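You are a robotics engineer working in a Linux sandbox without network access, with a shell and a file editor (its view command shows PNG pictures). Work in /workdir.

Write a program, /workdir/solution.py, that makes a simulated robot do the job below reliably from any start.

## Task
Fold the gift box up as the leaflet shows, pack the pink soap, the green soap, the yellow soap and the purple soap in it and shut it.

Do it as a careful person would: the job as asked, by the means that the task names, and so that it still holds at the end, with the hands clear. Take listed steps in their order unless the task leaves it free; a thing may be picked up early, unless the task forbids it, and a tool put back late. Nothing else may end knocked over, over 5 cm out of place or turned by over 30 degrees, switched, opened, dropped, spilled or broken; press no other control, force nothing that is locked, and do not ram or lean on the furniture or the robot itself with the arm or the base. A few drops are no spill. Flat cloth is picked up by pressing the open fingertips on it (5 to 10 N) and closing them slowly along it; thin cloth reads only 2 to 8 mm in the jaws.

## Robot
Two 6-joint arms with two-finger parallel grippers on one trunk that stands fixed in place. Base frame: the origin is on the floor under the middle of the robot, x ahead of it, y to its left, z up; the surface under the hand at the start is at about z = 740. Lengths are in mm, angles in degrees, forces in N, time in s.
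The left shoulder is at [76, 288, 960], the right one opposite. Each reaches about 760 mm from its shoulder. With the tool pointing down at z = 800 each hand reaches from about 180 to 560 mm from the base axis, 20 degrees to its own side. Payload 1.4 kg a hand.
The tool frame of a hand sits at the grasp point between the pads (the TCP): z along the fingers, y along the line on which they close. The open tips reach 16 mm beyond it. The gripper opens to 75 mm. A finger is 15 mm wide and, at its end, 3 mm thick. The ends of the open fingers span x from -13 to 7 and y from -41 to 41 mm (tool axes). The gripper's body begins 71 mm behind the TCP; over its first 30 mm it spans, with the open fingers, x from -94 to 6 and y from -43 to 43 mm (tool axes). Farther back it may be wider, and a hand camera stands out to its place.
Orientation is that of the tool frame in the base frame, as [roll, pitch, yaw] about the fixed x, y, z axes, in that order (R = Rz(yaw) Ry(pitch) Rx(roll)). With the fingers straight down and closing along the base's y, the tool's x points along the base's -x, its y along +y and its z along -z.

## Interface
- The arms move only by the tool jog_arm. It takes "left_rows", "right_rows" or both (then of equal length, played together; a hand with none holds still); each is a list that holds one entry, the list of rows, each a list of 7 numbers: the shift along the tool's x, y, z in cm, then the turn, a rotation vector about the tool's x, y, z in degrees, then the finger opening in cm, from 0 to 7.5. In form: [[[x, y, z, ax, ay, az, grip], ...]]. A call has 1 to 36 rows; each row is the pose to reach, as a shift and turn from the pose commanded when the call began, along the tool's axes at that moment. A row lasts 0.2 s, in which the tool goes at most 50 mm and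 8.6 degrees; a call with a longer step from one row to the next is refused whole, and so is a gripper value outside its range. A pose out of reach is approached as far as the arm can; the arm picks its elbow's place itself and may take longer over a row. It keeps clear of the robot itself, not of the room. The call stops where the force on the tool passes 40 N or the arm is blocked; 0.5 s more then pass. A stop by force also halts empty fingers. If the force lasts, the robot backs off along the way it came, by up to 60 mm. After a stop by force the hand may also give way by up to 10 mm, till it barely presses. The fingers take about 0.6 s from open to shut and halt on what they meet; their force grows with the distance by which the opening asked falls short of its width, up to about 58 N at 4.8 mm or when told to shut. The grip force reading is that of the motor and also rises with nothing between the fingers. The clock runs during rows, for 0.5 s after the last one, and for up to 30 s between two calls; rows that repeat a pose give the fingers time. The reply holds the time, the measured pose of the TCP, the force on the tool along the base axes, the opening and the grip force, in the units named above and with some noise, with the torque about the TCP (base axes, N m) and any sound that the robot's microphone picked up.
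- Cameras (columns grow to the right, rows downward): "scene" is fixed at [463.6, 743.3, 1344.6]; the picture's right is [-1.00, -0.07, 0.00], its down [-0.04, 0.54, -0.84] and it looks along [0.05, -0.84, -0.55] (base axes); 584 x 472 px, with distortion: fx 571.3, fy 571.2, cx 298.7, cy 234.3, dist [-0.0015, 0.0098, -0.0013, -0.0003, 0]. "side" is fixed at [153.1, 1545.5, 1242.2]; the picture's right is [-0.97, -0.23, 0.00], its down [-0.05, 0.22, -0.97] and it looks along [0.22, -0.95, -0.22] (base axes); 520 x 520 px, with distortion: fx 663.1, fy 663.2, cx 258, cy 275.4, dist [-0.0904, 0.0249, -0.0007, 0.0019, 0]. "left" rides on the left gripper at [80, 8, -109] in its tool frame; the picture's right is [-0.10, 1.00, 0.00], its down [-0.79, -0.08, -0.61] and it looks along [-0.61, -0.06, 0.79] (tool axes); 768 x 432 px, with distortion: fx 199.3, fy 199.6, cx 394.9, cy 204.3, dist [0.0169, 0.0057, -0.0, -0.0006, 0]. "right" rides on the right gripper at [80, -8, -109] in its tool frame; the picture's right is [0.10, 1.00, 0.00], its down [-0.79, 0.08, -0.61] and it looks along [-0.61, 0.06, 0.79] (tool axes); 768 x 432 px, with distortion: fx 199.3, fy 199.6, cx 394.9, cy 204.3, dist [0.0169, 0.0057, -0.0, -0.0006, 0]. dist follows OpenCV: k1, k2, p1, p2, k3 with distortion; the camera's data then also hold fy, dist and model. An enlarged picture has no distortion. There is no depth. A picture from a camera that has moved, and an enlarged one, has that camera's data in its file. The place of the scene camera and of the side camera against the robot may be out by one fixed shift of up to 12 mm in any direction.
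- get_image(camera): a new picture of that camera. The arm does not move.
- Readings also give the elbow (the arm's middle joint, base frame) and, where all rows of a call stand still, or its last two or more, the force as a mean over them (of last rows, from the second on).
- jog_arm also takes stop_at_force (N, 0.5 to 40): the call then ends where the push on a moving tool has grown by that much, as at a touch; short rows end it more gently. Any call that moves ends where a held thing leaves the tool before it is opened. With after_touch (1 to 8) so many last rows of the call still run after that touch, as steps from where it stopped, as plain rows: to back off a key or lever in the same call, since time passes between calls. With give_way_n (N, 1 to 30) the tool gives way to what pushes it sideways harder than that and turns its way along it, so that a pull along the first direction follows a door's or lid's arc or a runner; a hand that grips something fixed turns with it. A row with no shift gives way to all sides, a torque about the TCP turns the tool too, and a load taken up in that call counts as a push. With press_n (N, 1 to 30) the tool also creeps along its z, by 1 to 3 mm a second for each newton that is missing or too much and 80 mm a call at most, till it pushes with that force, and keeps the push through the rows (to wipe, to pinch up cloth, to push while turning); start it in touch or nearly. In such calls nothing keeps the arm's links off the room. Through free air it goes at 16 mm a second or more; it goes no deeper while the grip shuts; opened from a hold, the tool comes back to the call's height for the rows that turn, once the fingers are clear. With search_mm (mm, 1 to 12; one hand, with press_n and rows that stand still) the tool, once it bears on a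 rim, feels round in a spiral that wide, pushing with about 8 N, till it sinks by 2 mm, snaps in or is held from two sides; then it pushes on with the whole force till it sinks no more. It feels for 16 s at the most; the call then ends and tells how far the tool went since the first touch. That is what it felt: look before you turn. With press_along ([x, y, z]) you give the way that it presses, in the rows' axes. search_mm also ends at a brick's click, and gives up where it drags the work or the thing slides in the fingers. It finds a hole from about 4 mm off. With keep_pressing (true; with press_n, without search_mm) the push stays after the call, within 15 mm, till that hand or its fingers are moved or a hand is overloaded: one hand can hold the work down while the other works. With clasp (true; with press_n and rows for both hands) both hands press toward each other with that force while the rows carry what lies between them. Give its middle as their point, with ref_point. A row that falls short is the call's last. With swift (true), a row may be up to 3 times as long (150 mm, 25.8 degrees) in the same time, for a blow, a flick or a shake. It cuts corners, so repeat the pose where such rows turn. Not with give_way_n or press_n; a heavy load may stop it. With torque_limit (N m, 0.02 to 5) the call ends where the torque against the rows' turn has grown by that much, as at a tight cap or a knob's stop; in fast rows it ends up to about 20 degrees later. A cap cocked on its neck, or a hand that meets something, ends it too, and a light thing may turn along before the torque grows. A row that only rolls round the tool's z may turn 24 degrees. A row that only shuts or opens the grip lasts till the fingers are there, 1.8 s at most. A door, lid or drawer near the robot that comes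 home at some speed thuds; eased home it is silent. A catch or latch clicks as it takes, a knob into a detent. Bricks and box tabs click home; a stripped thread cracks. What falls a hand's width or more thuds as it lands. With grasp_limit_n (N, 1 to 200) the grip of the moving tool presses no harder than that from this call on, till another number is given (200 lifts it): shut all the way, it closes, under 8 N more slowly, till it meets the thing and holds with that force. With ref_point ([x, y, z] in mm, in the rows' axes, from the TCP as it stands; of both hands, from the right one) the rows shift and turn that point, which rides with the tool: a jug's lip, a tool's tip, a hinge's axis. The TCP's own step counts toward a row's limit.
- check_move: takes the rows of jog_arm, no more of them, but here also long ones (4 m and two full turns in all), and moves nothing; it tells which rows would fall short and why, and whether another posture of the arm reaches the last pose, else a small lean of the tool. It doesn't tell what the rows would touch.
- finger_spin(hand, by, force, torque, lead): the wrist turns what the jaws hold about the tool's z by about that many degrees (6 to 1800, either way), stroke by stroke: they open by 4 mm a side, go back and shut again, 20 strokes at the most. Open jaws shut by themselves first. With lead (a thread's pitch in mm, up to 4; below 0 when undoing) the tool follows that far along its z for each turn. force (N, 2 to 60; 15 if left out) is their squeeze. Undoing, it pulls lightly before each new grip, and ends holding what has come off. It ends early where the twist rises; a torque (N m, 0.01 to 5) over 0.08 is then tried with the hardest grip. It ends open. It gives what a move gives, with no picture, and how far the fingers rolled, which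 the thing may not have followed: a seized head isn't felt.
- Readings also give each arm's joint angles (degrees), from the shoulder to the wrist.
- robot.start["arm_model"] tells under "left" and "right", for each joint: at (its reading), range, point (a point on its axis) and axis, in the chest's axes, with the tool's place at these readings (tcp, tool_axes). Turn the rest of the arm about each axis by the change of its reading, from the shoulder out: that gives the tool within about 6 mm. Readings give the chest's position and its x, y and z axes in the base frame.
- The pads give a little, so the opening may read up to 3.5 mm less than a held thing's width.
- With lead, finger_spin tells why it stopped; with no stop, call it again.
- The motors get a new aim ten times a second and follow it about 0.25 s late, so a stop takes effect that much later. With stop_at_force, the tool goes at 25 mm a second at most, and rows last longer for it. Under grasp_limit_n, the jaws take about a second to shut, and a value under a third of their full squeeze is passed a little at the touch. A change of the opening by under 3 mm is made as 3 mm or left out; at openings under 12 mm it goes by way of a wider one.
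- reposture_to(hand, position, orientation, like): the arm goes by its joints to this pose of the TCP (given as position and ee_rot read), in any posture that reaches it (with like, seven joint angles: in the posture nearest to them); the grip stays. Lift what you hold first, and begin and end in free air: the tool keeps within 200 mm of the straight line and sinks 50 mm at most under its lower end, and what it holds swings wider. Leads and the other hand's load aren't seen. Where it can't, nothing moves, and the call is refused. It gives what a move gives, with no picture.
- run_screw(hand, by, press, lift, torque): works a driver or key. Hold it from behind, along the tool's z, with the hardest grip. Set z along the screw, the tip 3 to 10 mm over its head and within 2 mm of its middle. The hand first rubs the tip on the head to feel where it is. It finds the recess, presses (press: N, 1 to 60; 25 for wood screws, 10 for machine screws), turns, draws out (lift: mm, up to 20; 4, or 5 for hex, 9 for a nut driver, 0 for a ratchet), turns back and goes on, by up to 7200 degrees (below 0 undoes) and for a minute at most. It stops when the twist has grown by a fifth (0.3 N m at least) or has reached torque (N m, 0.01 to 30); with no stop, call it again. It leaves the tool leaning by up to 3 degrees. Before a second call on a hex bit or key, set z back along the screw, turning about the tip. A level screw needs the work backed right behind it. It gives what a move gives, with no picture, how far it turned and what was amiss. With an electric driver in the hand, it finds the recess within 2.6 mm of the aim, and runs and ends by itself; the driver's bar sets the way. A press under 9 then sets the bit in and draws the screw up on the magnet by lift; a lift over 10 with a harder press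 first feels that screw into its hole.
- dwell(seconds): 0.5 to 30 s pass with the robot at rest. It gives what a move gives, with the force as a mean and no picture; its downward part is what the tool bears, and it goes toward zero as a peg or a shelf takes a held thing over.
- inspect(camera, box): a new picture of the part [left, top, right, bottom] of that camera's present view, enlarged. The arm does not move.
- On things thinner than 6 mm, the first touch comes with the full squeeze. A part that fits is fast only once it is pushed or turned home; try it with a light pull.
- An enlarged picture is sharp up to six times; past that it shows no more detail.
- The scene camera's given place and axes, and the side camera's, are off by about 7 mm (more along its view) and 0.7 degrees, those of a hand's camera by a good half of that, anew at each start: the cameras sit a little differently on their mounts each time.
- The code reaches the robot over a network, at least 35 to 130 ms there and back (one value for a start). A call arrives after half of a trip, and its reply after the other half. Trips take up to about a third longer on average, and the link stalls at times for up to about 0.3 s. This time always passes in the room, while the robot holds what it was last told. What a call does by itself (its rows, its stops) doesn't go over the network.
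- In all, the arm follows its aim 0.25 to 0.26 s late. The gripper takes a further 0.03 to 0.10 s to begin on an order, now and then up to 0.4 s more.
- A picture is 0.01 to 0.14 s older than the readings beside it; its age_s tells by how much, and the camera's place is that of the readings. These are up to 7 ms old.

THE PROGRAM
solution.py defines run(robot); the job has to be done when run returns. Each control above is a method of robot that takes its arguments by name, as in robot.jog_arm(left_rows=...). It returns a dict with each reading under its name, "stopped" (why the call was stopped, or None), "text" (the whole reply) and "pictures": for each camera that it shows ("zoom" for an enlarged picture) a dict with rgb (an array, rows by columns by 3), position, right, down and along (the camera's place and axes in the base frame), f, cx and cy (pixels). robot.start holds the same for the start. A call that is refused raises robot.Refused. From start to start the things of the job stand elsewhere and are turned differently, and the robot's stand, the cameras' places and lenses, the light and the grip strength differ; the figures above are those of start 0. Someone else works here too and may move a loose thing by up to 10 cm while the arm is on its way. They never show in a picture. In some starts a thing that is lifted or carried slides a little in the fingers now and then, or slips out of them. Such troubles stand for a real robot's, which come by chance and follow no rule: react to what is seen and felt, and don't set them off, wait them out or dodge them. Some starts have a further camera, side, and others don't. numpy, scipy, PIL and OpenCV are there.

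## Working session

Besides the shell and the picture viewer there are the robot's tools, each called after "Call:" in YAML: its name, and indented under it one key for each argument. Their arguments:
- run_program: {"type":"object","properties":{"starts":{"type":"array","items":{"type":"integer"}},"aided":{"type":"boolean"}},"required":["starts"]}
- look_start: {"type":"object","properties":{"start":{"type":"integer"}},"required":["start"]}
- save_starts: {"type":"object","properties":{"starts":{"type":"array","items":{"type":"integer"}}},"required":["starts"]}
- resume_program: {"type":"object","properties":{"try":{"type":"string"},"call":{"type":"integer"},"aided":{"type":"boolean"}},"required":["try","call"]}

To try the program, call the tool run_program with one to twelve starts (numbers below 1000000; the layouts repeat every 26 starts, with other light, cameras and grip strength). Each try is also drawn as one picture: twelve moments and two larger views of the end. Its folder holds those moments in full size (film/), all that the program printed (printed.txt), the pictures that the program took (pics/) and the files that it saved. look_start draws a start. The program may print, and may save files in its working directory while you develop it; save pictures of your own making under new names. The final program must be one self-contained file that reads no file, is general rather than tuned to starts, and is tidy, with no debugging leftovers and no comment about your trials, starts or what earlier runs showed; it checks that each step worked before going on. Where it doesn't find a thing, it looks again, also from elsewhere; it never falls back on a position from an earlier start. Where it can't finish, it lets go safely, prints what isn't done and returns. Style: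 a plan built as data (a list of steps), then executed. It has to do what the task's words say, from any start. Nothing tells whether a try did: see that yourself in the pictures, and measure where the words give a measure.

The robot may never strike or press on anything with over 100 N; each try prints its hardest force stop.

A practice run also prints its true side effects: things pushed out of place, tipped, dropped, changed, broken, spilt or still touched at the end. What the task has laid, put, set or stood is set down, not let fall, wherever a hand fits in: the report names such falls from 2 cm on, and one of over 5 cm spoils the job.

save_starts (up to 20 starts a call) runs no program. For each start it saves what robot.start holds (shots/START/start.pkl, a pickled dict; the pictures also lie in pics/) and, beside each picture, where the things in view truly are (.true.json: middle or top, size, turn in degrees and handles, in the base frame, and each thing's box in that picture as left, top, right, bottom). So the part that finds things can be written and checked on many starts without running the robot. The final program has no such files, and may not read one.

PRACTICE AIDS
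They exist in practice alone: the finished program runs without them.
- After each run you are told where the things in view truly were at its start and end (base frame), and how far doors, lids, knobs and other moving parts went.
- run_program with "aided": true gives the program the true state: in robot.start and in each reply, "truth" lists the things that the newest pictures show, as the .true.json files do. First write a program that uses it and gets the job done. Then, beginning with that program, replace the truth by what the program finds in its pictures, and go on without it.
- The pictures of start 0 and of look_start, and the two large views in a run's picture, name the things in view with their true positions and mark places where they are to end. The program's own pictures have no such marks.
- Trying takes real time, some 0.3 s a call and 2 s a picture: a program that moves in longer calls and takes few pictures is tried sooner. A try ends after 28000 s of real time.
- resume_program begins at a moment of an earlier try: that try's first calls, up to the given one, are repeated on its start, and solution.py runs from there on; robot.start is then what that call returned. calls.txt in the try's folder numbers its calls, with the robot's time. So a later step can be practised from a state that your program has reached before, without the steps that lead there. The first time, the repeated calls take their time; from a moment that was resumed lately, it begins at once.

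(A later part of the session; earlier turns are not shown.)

View /workdir/tmp/a.png

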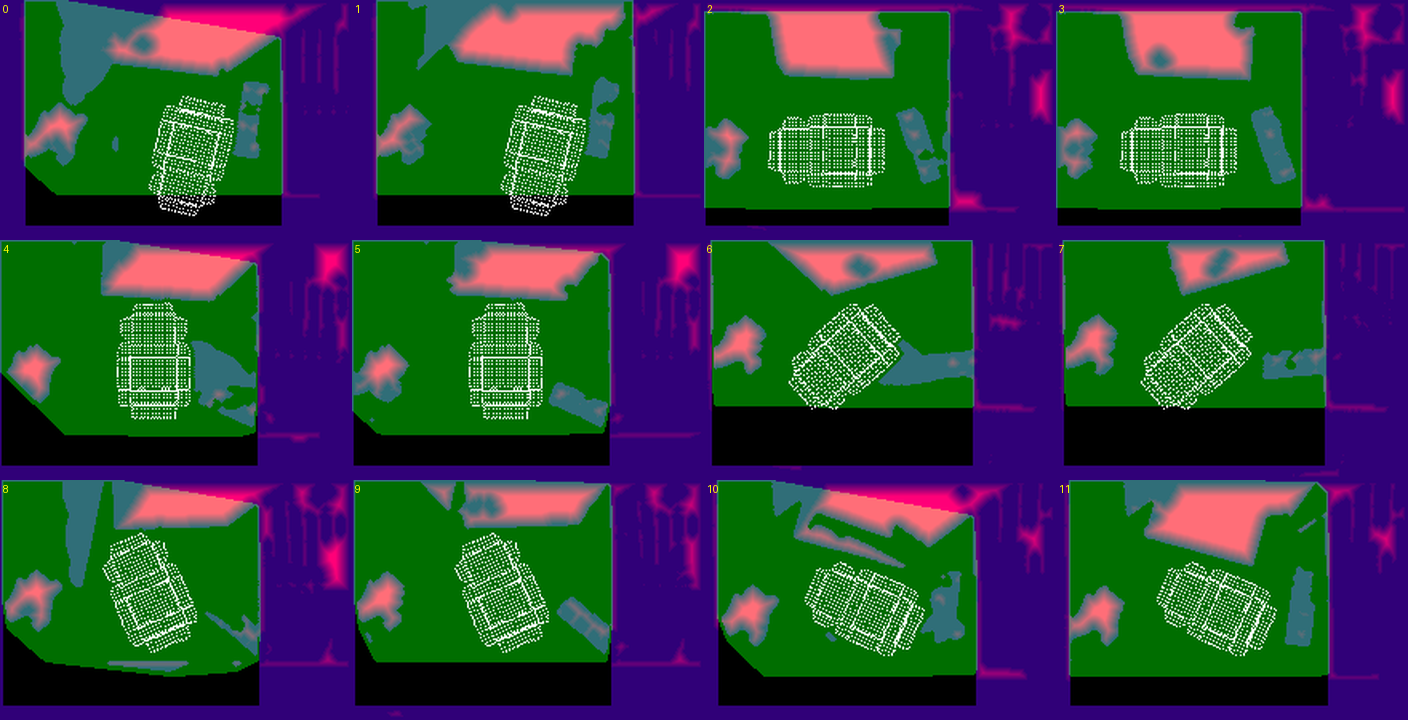

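```bash
cd /workdir && ls -la src dev tmp | head -120 && wc -l src/*
```

```text
dev:
total 132
drwxr-xr-x 2 agent agent  4096 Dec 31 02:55 .
drwxr-xr-x 9 agent agent  4096 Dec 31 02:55 ..
-rw-r--r-- 1 agent agent  5485 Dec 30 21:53 box.py
-rw-r--r-- 1 agent agent  1068 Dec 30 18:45 e1.py
-rw-r--r-- 1 agent agent   557 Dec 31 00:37 e10.py
-rw-r--r-- 1 agent agent  2339 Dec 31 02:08 e11.py
-rw-r--r-- 1 agent agent  1369 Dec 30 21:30 e2.py
-rw-r--r-- 1 agent agent  1012 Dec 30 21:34 e3.py
-rw-r--r-- 1 agent agent  1755 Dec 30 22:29 e4.py
-rw-r--r-- 1 agent agent  1095 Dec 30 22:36 e5.py
-rw-r--r-- 1 agent agent   357 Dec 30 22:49 e6.py
-rw-r--r-- 1 agent agent   438 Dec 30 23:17 e7.py
-rw-r--r-- 1 agent agent   606 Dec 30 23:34 e8.py
-rw-r--r-- 1 agent agent   544 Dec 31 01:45 e9.py
-rw-r--r-- 1 agent agent  2059 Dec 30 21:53 flatfit.py
-rw-r--r-- 1 agent agent  3371 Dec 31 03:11 head.py
-rw-r--r-- 1 agent agent  1776 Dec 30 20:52 kin.py
-rw-r--r-- 1 agent agent  3808 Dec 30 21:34 lib0.py
-rw-r--r-- 1 agent agent  6330 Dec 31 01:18 mo.py
-rw-r--r-- 1 agent agent  1073 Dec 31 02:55 mock.py
-rw-r--r-- 1 agent agent  4902 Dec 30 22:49 ops.py
-rw-r--r-- 1 agent agent  4798 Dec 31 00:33 prim.py
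-rw-r--r-- 1 agent agent  2339 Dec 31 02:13 shut4.py
-rw-r--r-- 1 agent agent     0 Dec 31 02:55 tail.py
-rw-r--r-- 1 agent agent  2443 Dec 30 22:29 tru.py
-rw-r--r-- 1 agent agent 14895 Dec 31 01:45 two.py
-rw-r--r-- 1 agent agent  1152 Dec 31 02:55 x1.py

src:
total 72
drwxr-xr-x 2 agent agent  4096 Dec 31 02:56 .
drwxr-xr-x 9 agent agent  4096 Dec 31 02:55 ..
-rw-r--r-- 1 agent agent  4489 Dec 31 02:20 a_geometry.py
-rw-r--r-- 1 agent agent 15631 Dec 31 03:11 b_arms.py
-rw-r--r-- 1 agent agent  5811 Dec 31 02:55 c_box.py
-rw-r--r-- 1 agent agent 13907 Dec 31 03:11 d_vision.py
-rw-r--r-- 1 agent agent  2599 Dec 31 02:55 e_table.py
-rw-r--r-- 1 agent agent 11013 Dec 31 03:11 f_work.py

tmp:
total 4760
drwxr-xr-x 2 agent agent    4096 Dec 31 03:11 .
drwxr-xr-x 9 agent agent    4096 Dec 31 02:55 ..
-rw-r--r-- 1 agent agent  360965 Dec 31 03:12 a.png
-rw-r--r-- 1 agent agent 1162423 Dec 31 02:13 b.png
-rw-r--r-- 1 agent agent 1298006 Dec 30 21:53 cal.pkl
-rw-r--r-- 1 agent agent    1326 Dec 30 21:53 cal.py
-rw-r--r-- 1 agent agent    1772 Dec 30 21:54 cal2.py
-rw-r--r-- 1 agent agent    1324 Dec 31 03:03 cal3.py
-rw-r--r-- 1 agent agent     320 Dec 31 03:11 ed.py
-rw-r--r-- 1 agent agent    2758 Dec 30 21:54 fing.py
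-rw-r--r-- 1 agent agent     720 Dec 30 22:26 fr.py
-rw-r--r-- 1 agent agent    1228 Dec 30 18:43 geo.py
-rw-r--r-- 1 agent agent     508 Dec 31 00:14 h.py
-rw-r--r-- 1 agent agent     924 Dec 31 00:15 h2.py
-rw-r--r-- 1 agent agent     834 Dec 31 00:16 h3.py
-rw-r--r-- 1 agent agent     675 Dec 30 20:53 k.py
-rw-r--r-- 1 agent agent     706 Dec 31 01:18 lagmap.py
-rw-r--r-- 1 agent agent    1743 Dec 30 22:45 map.py
-rw-r--r-- 1 agent agent    1332 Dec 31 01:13 mock.py
-rw-r--r-- 1 agent agent    1137 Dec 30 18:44 ortho.py
-rw-r--r-- 1 agent agent 1957748 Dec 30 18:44 ortho_raw.png
-rw-r--r-- 1 agent agent     227 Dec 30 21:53 pre.py
-rw-r--r-- 1 agent agent    2027 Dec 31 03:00 pre2.py
-rw-r--r-- 1 agent agent     825 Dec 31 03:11 t.py
-rw-r--r-- 1 agent agent     345 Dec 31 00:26 t1.py
-rw-r--r-- 1 agent agent     357 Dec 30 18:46 v.py
  136 src/a_geometry.py
  309 src/b_arms.py
  148 src/c_box.py
  282 src/d_vision.py
   55 src/e_table.py
  228 src/f_work.py
 1158 total
```

```bash
cd /workdir && cat src/a_*.py src/b_*.py
```

```text
"""Fold a roll-end gift box, pack four soaps in it and shut it.

The flat blank serves as a target to calibrate both arms and the cameras. From then on a
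hinged model of the box is fitted to the pictures before and after every move. PLAN, near
the end of this file, lists the steps. Each step says when it counts as done and in which
ways the hands could do it; the box is slid to a better place when none is in reach.

The joints are soft, so every pose that is asked for also names the force that the hand
is to exert there, and the command is placed that much beyond it.

Lengths are in mm, angles in degrees, forces in N and torques in N m. The box frame has
its origin under the middle of the base, x to the right side and y toward the lid.
"""
import itertools
from dataclasses import dataclass, field, replace
from functools import lru_cache

import cv2
import numpy as np
from scipy import ndimage, sparse
from scipy.optimize import least_squares
from scipy.sparse.csgraph import dijkstra
from scipy.spatial.transform import Rotation


class Setback(Exception):
    """A move did not go as planned; the step may be tried again."""


class Stuck(Exception):
    """The job cannot be carried on."""


# ---------------------------------------------------------------- geometry

TABLE = 740.0
X, Y, UP = np.eye(3)
ZERO = np.zeros(3)
DOWN = np.diag([-1.0, 1.0, -1.0])  # tool axes with the fingers down, closing along y
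TIP = np.array([0.0, 0.0, 16.0])  # the end of the fingers in the tool frame


def vec(*values):
    return np.array(values, float)


def norm(v):
    return np.linalg.norm(v, axis=-1)


def cos_sin(angle):
    return np.cos(np.radians(angle)), np.sin(np.radians(angle))


def rot(vector):
    """Rotation matrix of a rotation vector."""
    return cv2.Rodrigues(np.radians(np.asarray(vector, float)))[0]


def rotation_vector(matrix):
    return Rotation.from_matrix(matrix).as_rotvec(degrees=True)


def wrapped(angle):
    return (angle + 180) % 360 - 180


def tool_axes(fingers, closing):
    """Tool axes from the direction of the fingers and the line on which they close."""
    z = fingers / norm(fingers)
    y = closing - z * (closing @ z)
    y = y / norm(y)
    return np.stack([np.cross(y, z), y, z], axis=1)


def leaning(toward, lean, closing, tilt=0):
    """Axes of a hand that closes along one azimuth, with its top leaning toward another.

    tilt then swings it about its closing line.
    """
    c, s = cos_sin(toward)
    return rot(vec(-s, c, 0) * lean) @ rot(UP * (closing - 90)) @ DOWN @ rot(Y * tilt)


def placement(pose):
    """Origin and axes of one or many poses (x, y, yaw) on the table."""
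    pose = np.asarray(pose, float)
    c, s = cos_sin(pose[..., 2])
    zero = np.zeros_like(c)
    axes = np.stack([c, -s, zero, s, c, zero, zero, zero, zero + 1], -1)
    return pose * [1, 1, 0] + UP * TABLE, axes.reshape(c.shape + (3, 3))


@dataclass(frozen=True, eq=False)
class Aim:
    """A hand with its tool point `at` on `point`, exerting a force and a torque there."""
    point: np.ndarray
    axes: np.ndarray
    gap: float = 0.0
    at: np.ndarray = field(default_factory=TIP.copy)
    force: np.ndarray = field(default_factory=ZERO.copy)
    torque: np.ndarray = field(default_factory=ZERO.copy)

    @property
    def tcp(self):
        return self.point - self.axes @ self.at

    def but(self, **changes):
        return replace(self, **changes)

    def shifted(self, shift):
        return self.but(point=self.point + shift)

    def drawn_back(self, distance):
        return self.shifted(-distance * self.axes[:, 2])

    def unloaded(self):
        return self.but(force=ZERO, torque=ZERO)

    def placed(self, origin, axes):
        """The same aim seen from outside the frame that it was given in."""
        return Aim(origin + axes @ self.point, axes @ self.axes, self.gap, self.at,
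                   axes @ self.force, axes @ self.torque)

    def flipped(self, flip=True):
        """The same fingertips with the hand turned half round."""
        signs = vec(-1, -1, 1) if flip else 1
        return self.but(axes=self.axes * signs, at=self.at * signs)

    def toward(self, other, part):
        def mix(name):
            return getattr(self, name) * (1 - part) + getattr(other, name) * part

        axes = self.axes @ rot(rotation_vector(self.axes.T @ other.axes) * part)
        gap = mix('gap') if other.gap else 0.0
        return Aim(mix('point'), axes, gap, mix('at'), mix('force'), mix('torque'))


# ---------------------------------------------------------------- arms

LIMITS = np.array([[-148, 173], [-88, 118], [22, 175], [-88, 88], [2, 178], [-118, 118]])
UPPER_ARM, FOREARM, WRIST_LINK, ELBOW_BEND = 264.0, 252.3, 74.2, 13.76
WRIST = vec(-44.2, 0, -166.1)  # the wrist's middle in the tool frame
SERVO_GIVE = np.degrees(1 / vec(78, 78, 78, 10.5, 10.5, 10.5))  # degrees per N m, as read
HIDDEN_GIVE = vec(0.05, 0.05, 0.05, 0.7, 0.6, 0.5)  # degrees per N m that no reading shows
FRICTION = vec(0.12, 0.35, 0.3, 0.22, 0.22, 0.2)  # how far friction leaves a joint short
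MAX_LEAD, MAX_TWIST = 105.0, 23.0  # a command farther from the hand reads as a blocked arm
TRUNK = 170.0  # the hands stay ahead of this x
COMFORT = 12.0  # spare degrees, or spare pairs of mm, beyond which no pose is preferred

# An arm's errors, their usual values and their spread: joint offsets, sag under its own
# weight (degrees per N m), and shift and turn of its camera and of its foot.
USUAL_ERRORS = np.array([[0] * 6, [0, 0.05, -0.03, 0.6, 0.7, 0], [0] * 6, [0, 0, 0, 0, -0.7, 0]])
ERROR_SPREAD = np.array([[1, 1, 1, 2.5, 2.5, 2.5], [0.01, 0.03, 0.05, 0.25, 0.25, 0.1],
                         [4, 4, 4, 0.25, 0.25, 0.25], [6, 3, 2, 0.3, 0.5, 0.01]])

# Corners of a hand's body and camera in the tool frame.
HULL = np.array([(x, side * width, z) for side in (-1, 1) for x, width, z in (
    (102, 25, -90), (102, 25, -130), (-94, 55, -71), (8, 55, -71), (-44, 40, -200))], float)


def hand_balls(gap):
    """Balls (x, y, z, radius) that cover a hand, in the tool frame."""
    fingers = [(x, y + gap / 2, z, r) for x, y, z, r in (
        (0, 1, 8, 8), (-11, 3, -12, 17), (-24, 7, -38, 27), (-68, 8, -66, 24), (-14, 8, -66, 22))]
    paired = fingers + [(-72, 30, -84, 22), (-14, 30, -84, 22)]
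    single = [(-44, 0, -80, 26), (-44, 0, -120, 40), (-44, 0, -166, 44), (30, 0, -115, 20), (80, 0, -109, 30)]
    return np.array([(x, side * y, z, r) for x, y, z, r in paired for side in (-1, 1)] + single)


def placed_balls(aim):
    balls = hand_balls(aim.gap)
    return np.c_[balls[:, :3] @ aim.axes.T + aim.tcp, balls[:, 3]]


def apart(first, second):
    """The distance between two sets of balls."""
    centres = norm(first[:, None, :3] - second[None, :, :3])
    return (centres - first[:, None, 3] - second[None, :, 3]).min()


class Arm:
    """One arm's kinematics, its calibration and what it was last told."""

    def __init__(self, name, start):
        self.name = name
        self.side = 1 if name == 'right' else -1
        self.base = vec(60, -300 * self.side, 960)
        self.offset, self.sag, self.mount, self.foot = USUAL_ERRORS
        self.heading = np.zeros(6)
        self.read(start)
        eye, axes = camera_pose(start['pictures'][name])
        tcp, tool = self.reading
        self.camera = tool.T @ (eye - tcp), tool.T @ axes
        self.aim = Aim(tcp, tool, self.gap, ZERO)
        self.resume()

    def read(self, reply):
        tool = Rotation.from_euler('xyz', reply[self.name + '_ee_rot'], degrees=True)
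        self.reading = vec(*reply[self.name + '_position']), tool.as_matrix()
        self.joints = self.inverse(*self.reading)
        self.gap = min(75.0, max(0.0, reply[self.name + '_finger_gap']))
        self.push = -vec(*reply[self.name + '_ft_force'])

    def resume(self):
        """Go on from where the hand is, after the robot has dropped its command."""
        self.command = self.reading
        self.aim = self.aim.unloaded()
        self.aim = self.actual().but(gap=self.gap)

    def forward(self, joints):
        """Joint points, joint axes, TCP and tool axes for one or many sets of joint angles."""
        q = np.radians(joints)[..., None]
        yaw = self.side * q[..., 0, :]
        out, across = np.cos(yaw) * X + np.sin(yaw) * Y, np.cos(yaw) * Y - np.sin(yaw) * X

        def along(pitch):
            return np.sin(pitch) * out + np.cos(pitch) * UP

        pitch = q[..., 1, :] + q[..., 2, :] + q[..., 3, :]
        shoulder = self.base + 20 * out
        elbow = shoulder + UPPER_ARM * along(q[..., 1, :])
        fore = elbow + FOREARM * along(q[..., 1, :] + q[..., 2, :] - np.radians(ELBOW_BEND))
        wrist = fore + WRIST_LINK * along(pitch)
        unrolled = along(pitch + np.pi / 2)
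        z = along(pitch) * np.sin(q[..., 4, :]) + self.side * across * np.cos(q[..., 4, :])
        roll = self.side * q[..., 5, :]
        x = unrolled * np.cos(roll) + np.cross(z, unrolled) * np.sin(roll)
        tool = np.stack([x, np.cross(z, x), z], -1)
        points = np.stack([shoulder - 20 * out, shoulder, elbow, fore, wrist, wrist], -2)
        axes = np.stack([self.side * UP + 0 * out, across, across, across,
                         self.side * unrolled, self.side * z], -2)
        return points, axes, wrist - tool @ WRIST, tool

    def inverse(self, tcp, tool):
        """Elbow-up joint angles; out of reach, the elbow's angle falls below its limit."""
        wrist = tcp + tool @ WRIST - self.base
        yaw = np.arctan2(wrist[..., 1], wrist[..., 0])
        c, s = np.cos(yaw), np.sin(yaw)
        z = tool[..., 2]
        pitch = np.arctan2(z[..., 0] * c + z[..., 1] * s, z[..., 2]) % (2 * np.pi)
        sideways = np.arcsin(np.clip(z[..., 1] * c - z[..., 0] * s, -1, 1))
        out = norm(wrist[..., :2]) - 20 - WRIST_LINK * np.sin(pitch)
        up = wrist[..., 2] - WRIST_LINK * np.cos(pitch)
        fold = (out ** 2 + up ** 2 - UPPER_ARM ** 2 - FOREARM ** 2) / (2 * UPPER_ARM * FOREARM)
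        bend = np.arccos(np.clip(fold, -1, 1))
        shoulder = np.arctan2(out, up) - np.arctan2(FOREARM * np.sin(bend),
                                                    UPPER_ARM + FOREARM * np.cos(bend))
        elbow = bend + np.radians(ELBOW_BEND) - np.maximum(fold - 1, 0)
        unrolled = np.stack([np.cos(pitch) * c, np.cos(pitch) * s, -np.sin(pitch)], -1)
        roll = np.arctan2((np.cross(unrolled, tool[..., 0]) * z).sum(-1),
                          (unrolled * tool[..., 0]).sum(-1))
        return np.degrees(np.stack([self.side * yaw, shoulder, elbow, pitch - shoulder - elbow,
                                    np.pi / 2 - self.side * sideways, self.side * roll], -1))

    def weight(self, joints):
        """The torque of the arm's own weight at each joint."""
        points, axes, tcp, tool = self.forward(joints)
        upper, fore, wrist = np.moveaxis((points[..., 1:4, :] + points[..., 2:5, :]) / 2, -2, 0)
        torque = 0
        for last, middle, newtons in ((1, upper, 11.8), (2, fore, 9.3), (3, wrist, 4.4),
                                      (5, tcp + tool @ vec(-44, 0, -110), 8.8)):
            moment = np.cross(middle[..., None, :] - points, -UP * newtons / 1000)
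            torque = torque + (moment * axes).sum(-1) * (np.arange(6) <= last)
        return torque

    def load(self, joints, aim):
        """The joint torques with which the hand exerts an aim's force and torque."""
        points, axes, _, _ = self.forward(joints)
        moment = np.cross(aim.point[..., None, :] - points, aim.force[..., None, :]) / 1000
        return ((moment + aim.torque[..., None, :]) * axes).sum(-1)

    def true_pose(self, joints, load=0):
        """Where the tool truly is when the joints read so."""
        tcp, tool = self.forward(joints + self.offset + self.sag * self.weight(joints)
                                 - HIDDEN_GIVE * load)[2:]
        tilt = rot(self.foot[3:])
        return self.base + self.foot[:3] + tilt @ (tcp - self.base), tilt @ tool

    def joints_behind(self, picture):
        """What the joints read when the hand's camera took a picture."""
        eye, axes = camera_pose(picture)
        tool = axes @ self.camera[1].T
        return self.inverse(eye - tool @ self.camera[0], tool)

    def true_camera(self, joints):
        tcp, tool = self.true_pose(joints, self.load(joints, self.aim))
        eye, axes = self.camera
        return tcp + tool @ (eye + self.mount[:3]), tool @ rot(self.mount[3:]) @ axes

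    def actual(self, at=None):
        """The present aim, moved to where the hand has truly got to."""
        tcp, tool = self.true_pose(self.joints, self.load(self.joints, self.aim))
        at = self.aim.at if at is None else at
        return self.aim.but(point=tcp + tool @ at, axes=tool, at=at)

    def spare(self, aim):
        """How well one or many aims suit the arm: the least of its margins, at most COMFORT."""
        joints = self.inverse(aim.tcp, aim.axes)
        states = [(joints - self.offset, aim.tcp, aim.axes)]
        margins = [np.full(joints.shape[:-1], COMFORT)]
        if aim.force.any():
            told = joints + self.load(joints, aim) * (SERVO_GIVE + HIDDEN_GIVE)
            states.append((told - self.offset, *self.forward(told)[2:]))
            margins.append((MAX_LEAD + 8 - norm(states[1][1] - aim.tcp)) / 2)
        for angles, tcp, tool in states:
            margins.append(np.minimum(angles - LIMITS[:, 0], LIMITS[:, 1] - angles).min(-1))
            margins.append((tcp[..., 0] + (tool[..., 0, :] @ HULL.T).min(-1) - TRUNK) / 2)
        return np.min(margins, axis=0)

    def balls(self, aim):
        """Balls that cover the whole arm at an aim."""
        points, axes, _, _ = self.forward(self.inverse(aim.tcp, aim.axes))
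        links = [(*(points[link] + (points[link + 1] - points[link]) * k / count), radius)
                 for link, radius, count in ((1, 48, 6), (2, 48, 6), (3, 48, 2))
                 for k in range(count)]
        motor = (*(points[4] - 60 * self.side * axes[4]), 44)
        return np.vstack([links, motor, placed_balls(aim)])

    def joints_at(self, aim):
        """What the joints read at an aim, and the torques they bear there."""
        tilt = rot(self.foot[3:]).T
        aim = aim.placed(self.base - tilt @ (self.base + self.foot[:3]), tilt)
        joints = self.inverse(aim.tcp, aim.axes)
        load = self.load(joints, aim)
        return joints - self.offset - self.sag * self.weight(joints) + HIDDEN_GIVE * load, load

    def aim_at(self, joints, gap=75.0):
        return Aim(*self.forward(joints)[2:], gap, ZERO)

    def arc(self, goal, height):
        """A way to a goal: up to a height over the table, across by the joints and down."""
        def lifted(aim):
            for rise in np.arange(TABLE + height - aim.point[2], 0, -10):
                if self.spare(aim.shifted(UP * rise)) > 2:
                    return aim.shifted(UP * rise)
            return aim

        ends = [lifted(aim) for aim in (self.aim.unloaded(), goal)]
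        first, last = (self.inverse(aim.tcp, aim.axes) for aim in ends)
        across = []
        for joints in np.linspace(first, last, 3 + int(abs(last - first).max() / 12))[1:-1]:
            while self.forward(joints)[2][2] < TABLE + height + TIP[2]:
                joints[1] -= 1
            aim = self.aim_at(joints, goal.gap)
            rearmost = aim.tcp[0] + (HULL @ aim.axes[0]).min()
            across.append(aim.shifted(X * max(0, TRUNK + 6 - rearmost)))
        return [ends[0], *across, ends[1], goal]

    def commands(self, way, step, turn):
        """Poses to command, one a row, that take the hand through the aims of a way."""
        poses = []
        before, _ = self.joints_at(self.aim.unloaded())
        for goal in way:
            start = self.aim
            count = max(1, norm(goal.point - start.tcp - start.axes @ goal.at) / step,
                        norm(rotation_vector(start.axes.T @ goal.axes)) / turn,
                        norm(goal.force - start.force) / 7,
                        abs(goal.gap - start.gap) / step / 1.2 if goal.gap else 0)
            for part in np.linspace(0, 1, int(np.ceil(count)) + 1)[1:]:
                aim = start.toward(goal, part)
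                free, _ = self.joints_at(aim.unloaded())
                if np.minimum(free - LIMITS[:, 0], LIMITS[:, 1] - free).min() < -6:
                    raise Setback(f'a pose is out of reach of the {self.name} arm')
                self.heading = np.where(abs(free - before) > 0.03, np.sign(free - before),
                                        self.heading)
                before = free
                lead = self.load(free + self.offset, aim) * (SERVO_GIVE + HIDDEN_GIVE)
                (here, there), (tool, turned) = self.forward(np.stack([free, free + lead]))[2:]
                lead /= max(1, norm(there - here) / MAX_LEAD,
                            norm(rotation_vector(tool.T @ turned)) / MAX_TWIST)
                told = free + lead + FRICTION * self.heading
                told = np.clip(told, LIMITS[:, 0] - 1, LIMITS[:, 1] + 1)
                poses.append((*self.forward(told)[2:], aim.gap))
            self.aim = goal
        return self.within_row_limits(poses)

    def within_row_limits(self, poses):
        rows = []
        tcp, tool = self.command
        for next_tcp, next_tool, gap in poses:
            turn = rotation_vector(tool.T @ next_tool)
            count = int(max(norm(next_tcp - tcp) / 47, norm(turn) / 8.2)) + 1
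            rows += [(tcp + (next_tcp - tcp) * k / count, tool @ rot(turn * k / count), gap)
                     for k in range(1, count + 1)]
            tcp, tool = next_tcp, next_tool
        return rows


class Body:
    """The robot's two arms, moved by aims in the base frame."""

    def __init__(self, robot):
        self.robot = robot
        self.arms = [Arm(name, robot.start) for name in ('left', 'right')]
        self.clicks = 0

    def other(self, arm):
        return self.arms[arm is self.arms[0]]

    def take_in(self, reply):
        for arm in self.arms:
            arm.read(reply)
        heard = reply['text'].partition('heard:')[2].partition('\n')[0]
        self.clicks += heard.count('click')
        dev.reply(self, reply)  #D

    def wait(self, seconds):
        self.take_in(self.robot.dwell(seconds=seconds))

    def move(self, ways, step=12, turn=5, **options):
        """Take the hands through their ways together, by so many mm and degrees a row."""
        aims = {arm: arm.aim for arm in ways}
        try:
            rows = {arm: arm.commands(way, step, turn) for arm, way in ways.items()}
        except Setback:
            for arm in ways:
                arm.aim = aims[arm]
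            raise
        length = max(map(len, rows.values()))
        for first in range(0, length, 36):
            for arm, poses in rows.items():
                part = (poses + poses[-1:] * (length - len(poses)))[first:first + 36]
                tcp, tool = arm.command
                options[arm.name + '_rows'] = [[
                    [*(tool.T @ (p - tcp) / 10).tolist(), *rotation_vector(tool.T @ r).tolist(),
                     float(np.clip(gap, 0, 75)) / 10] for p, r, gap in part]]
                arm.command = part[-1][:2]
            reply = self.robot.jog_arm(**options)
            self.take_in(reply)
            if reply['stopped'] or 'out of reach' in reply['text']:
                for arm in ways:
                    arm.resume()
                raise Setback(f"the arm stopped ({reply['stopped'] or 'out of reach'})")

    def settle(self, arm):
        """In free air, make up for what friction has left over."""
        for _ in range(3):
            if norm(arm.actual().point - arm.aim.point) < 1.8:
                break
            arm.command = arm.forward(arm.joints + FRICTION * arm.heading)[2:]
            short = arm.joints_at(arm.aim)[0] - arm.joints
            arm.heading = np.where(abs(short) > 0.15, np.sign(short), arm.heading)
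            self.move({arm: [arm.aim] * 2})
        dev.log('    settled', arm.name, _, arm.actual().point - arm.aim.point)  #D
```

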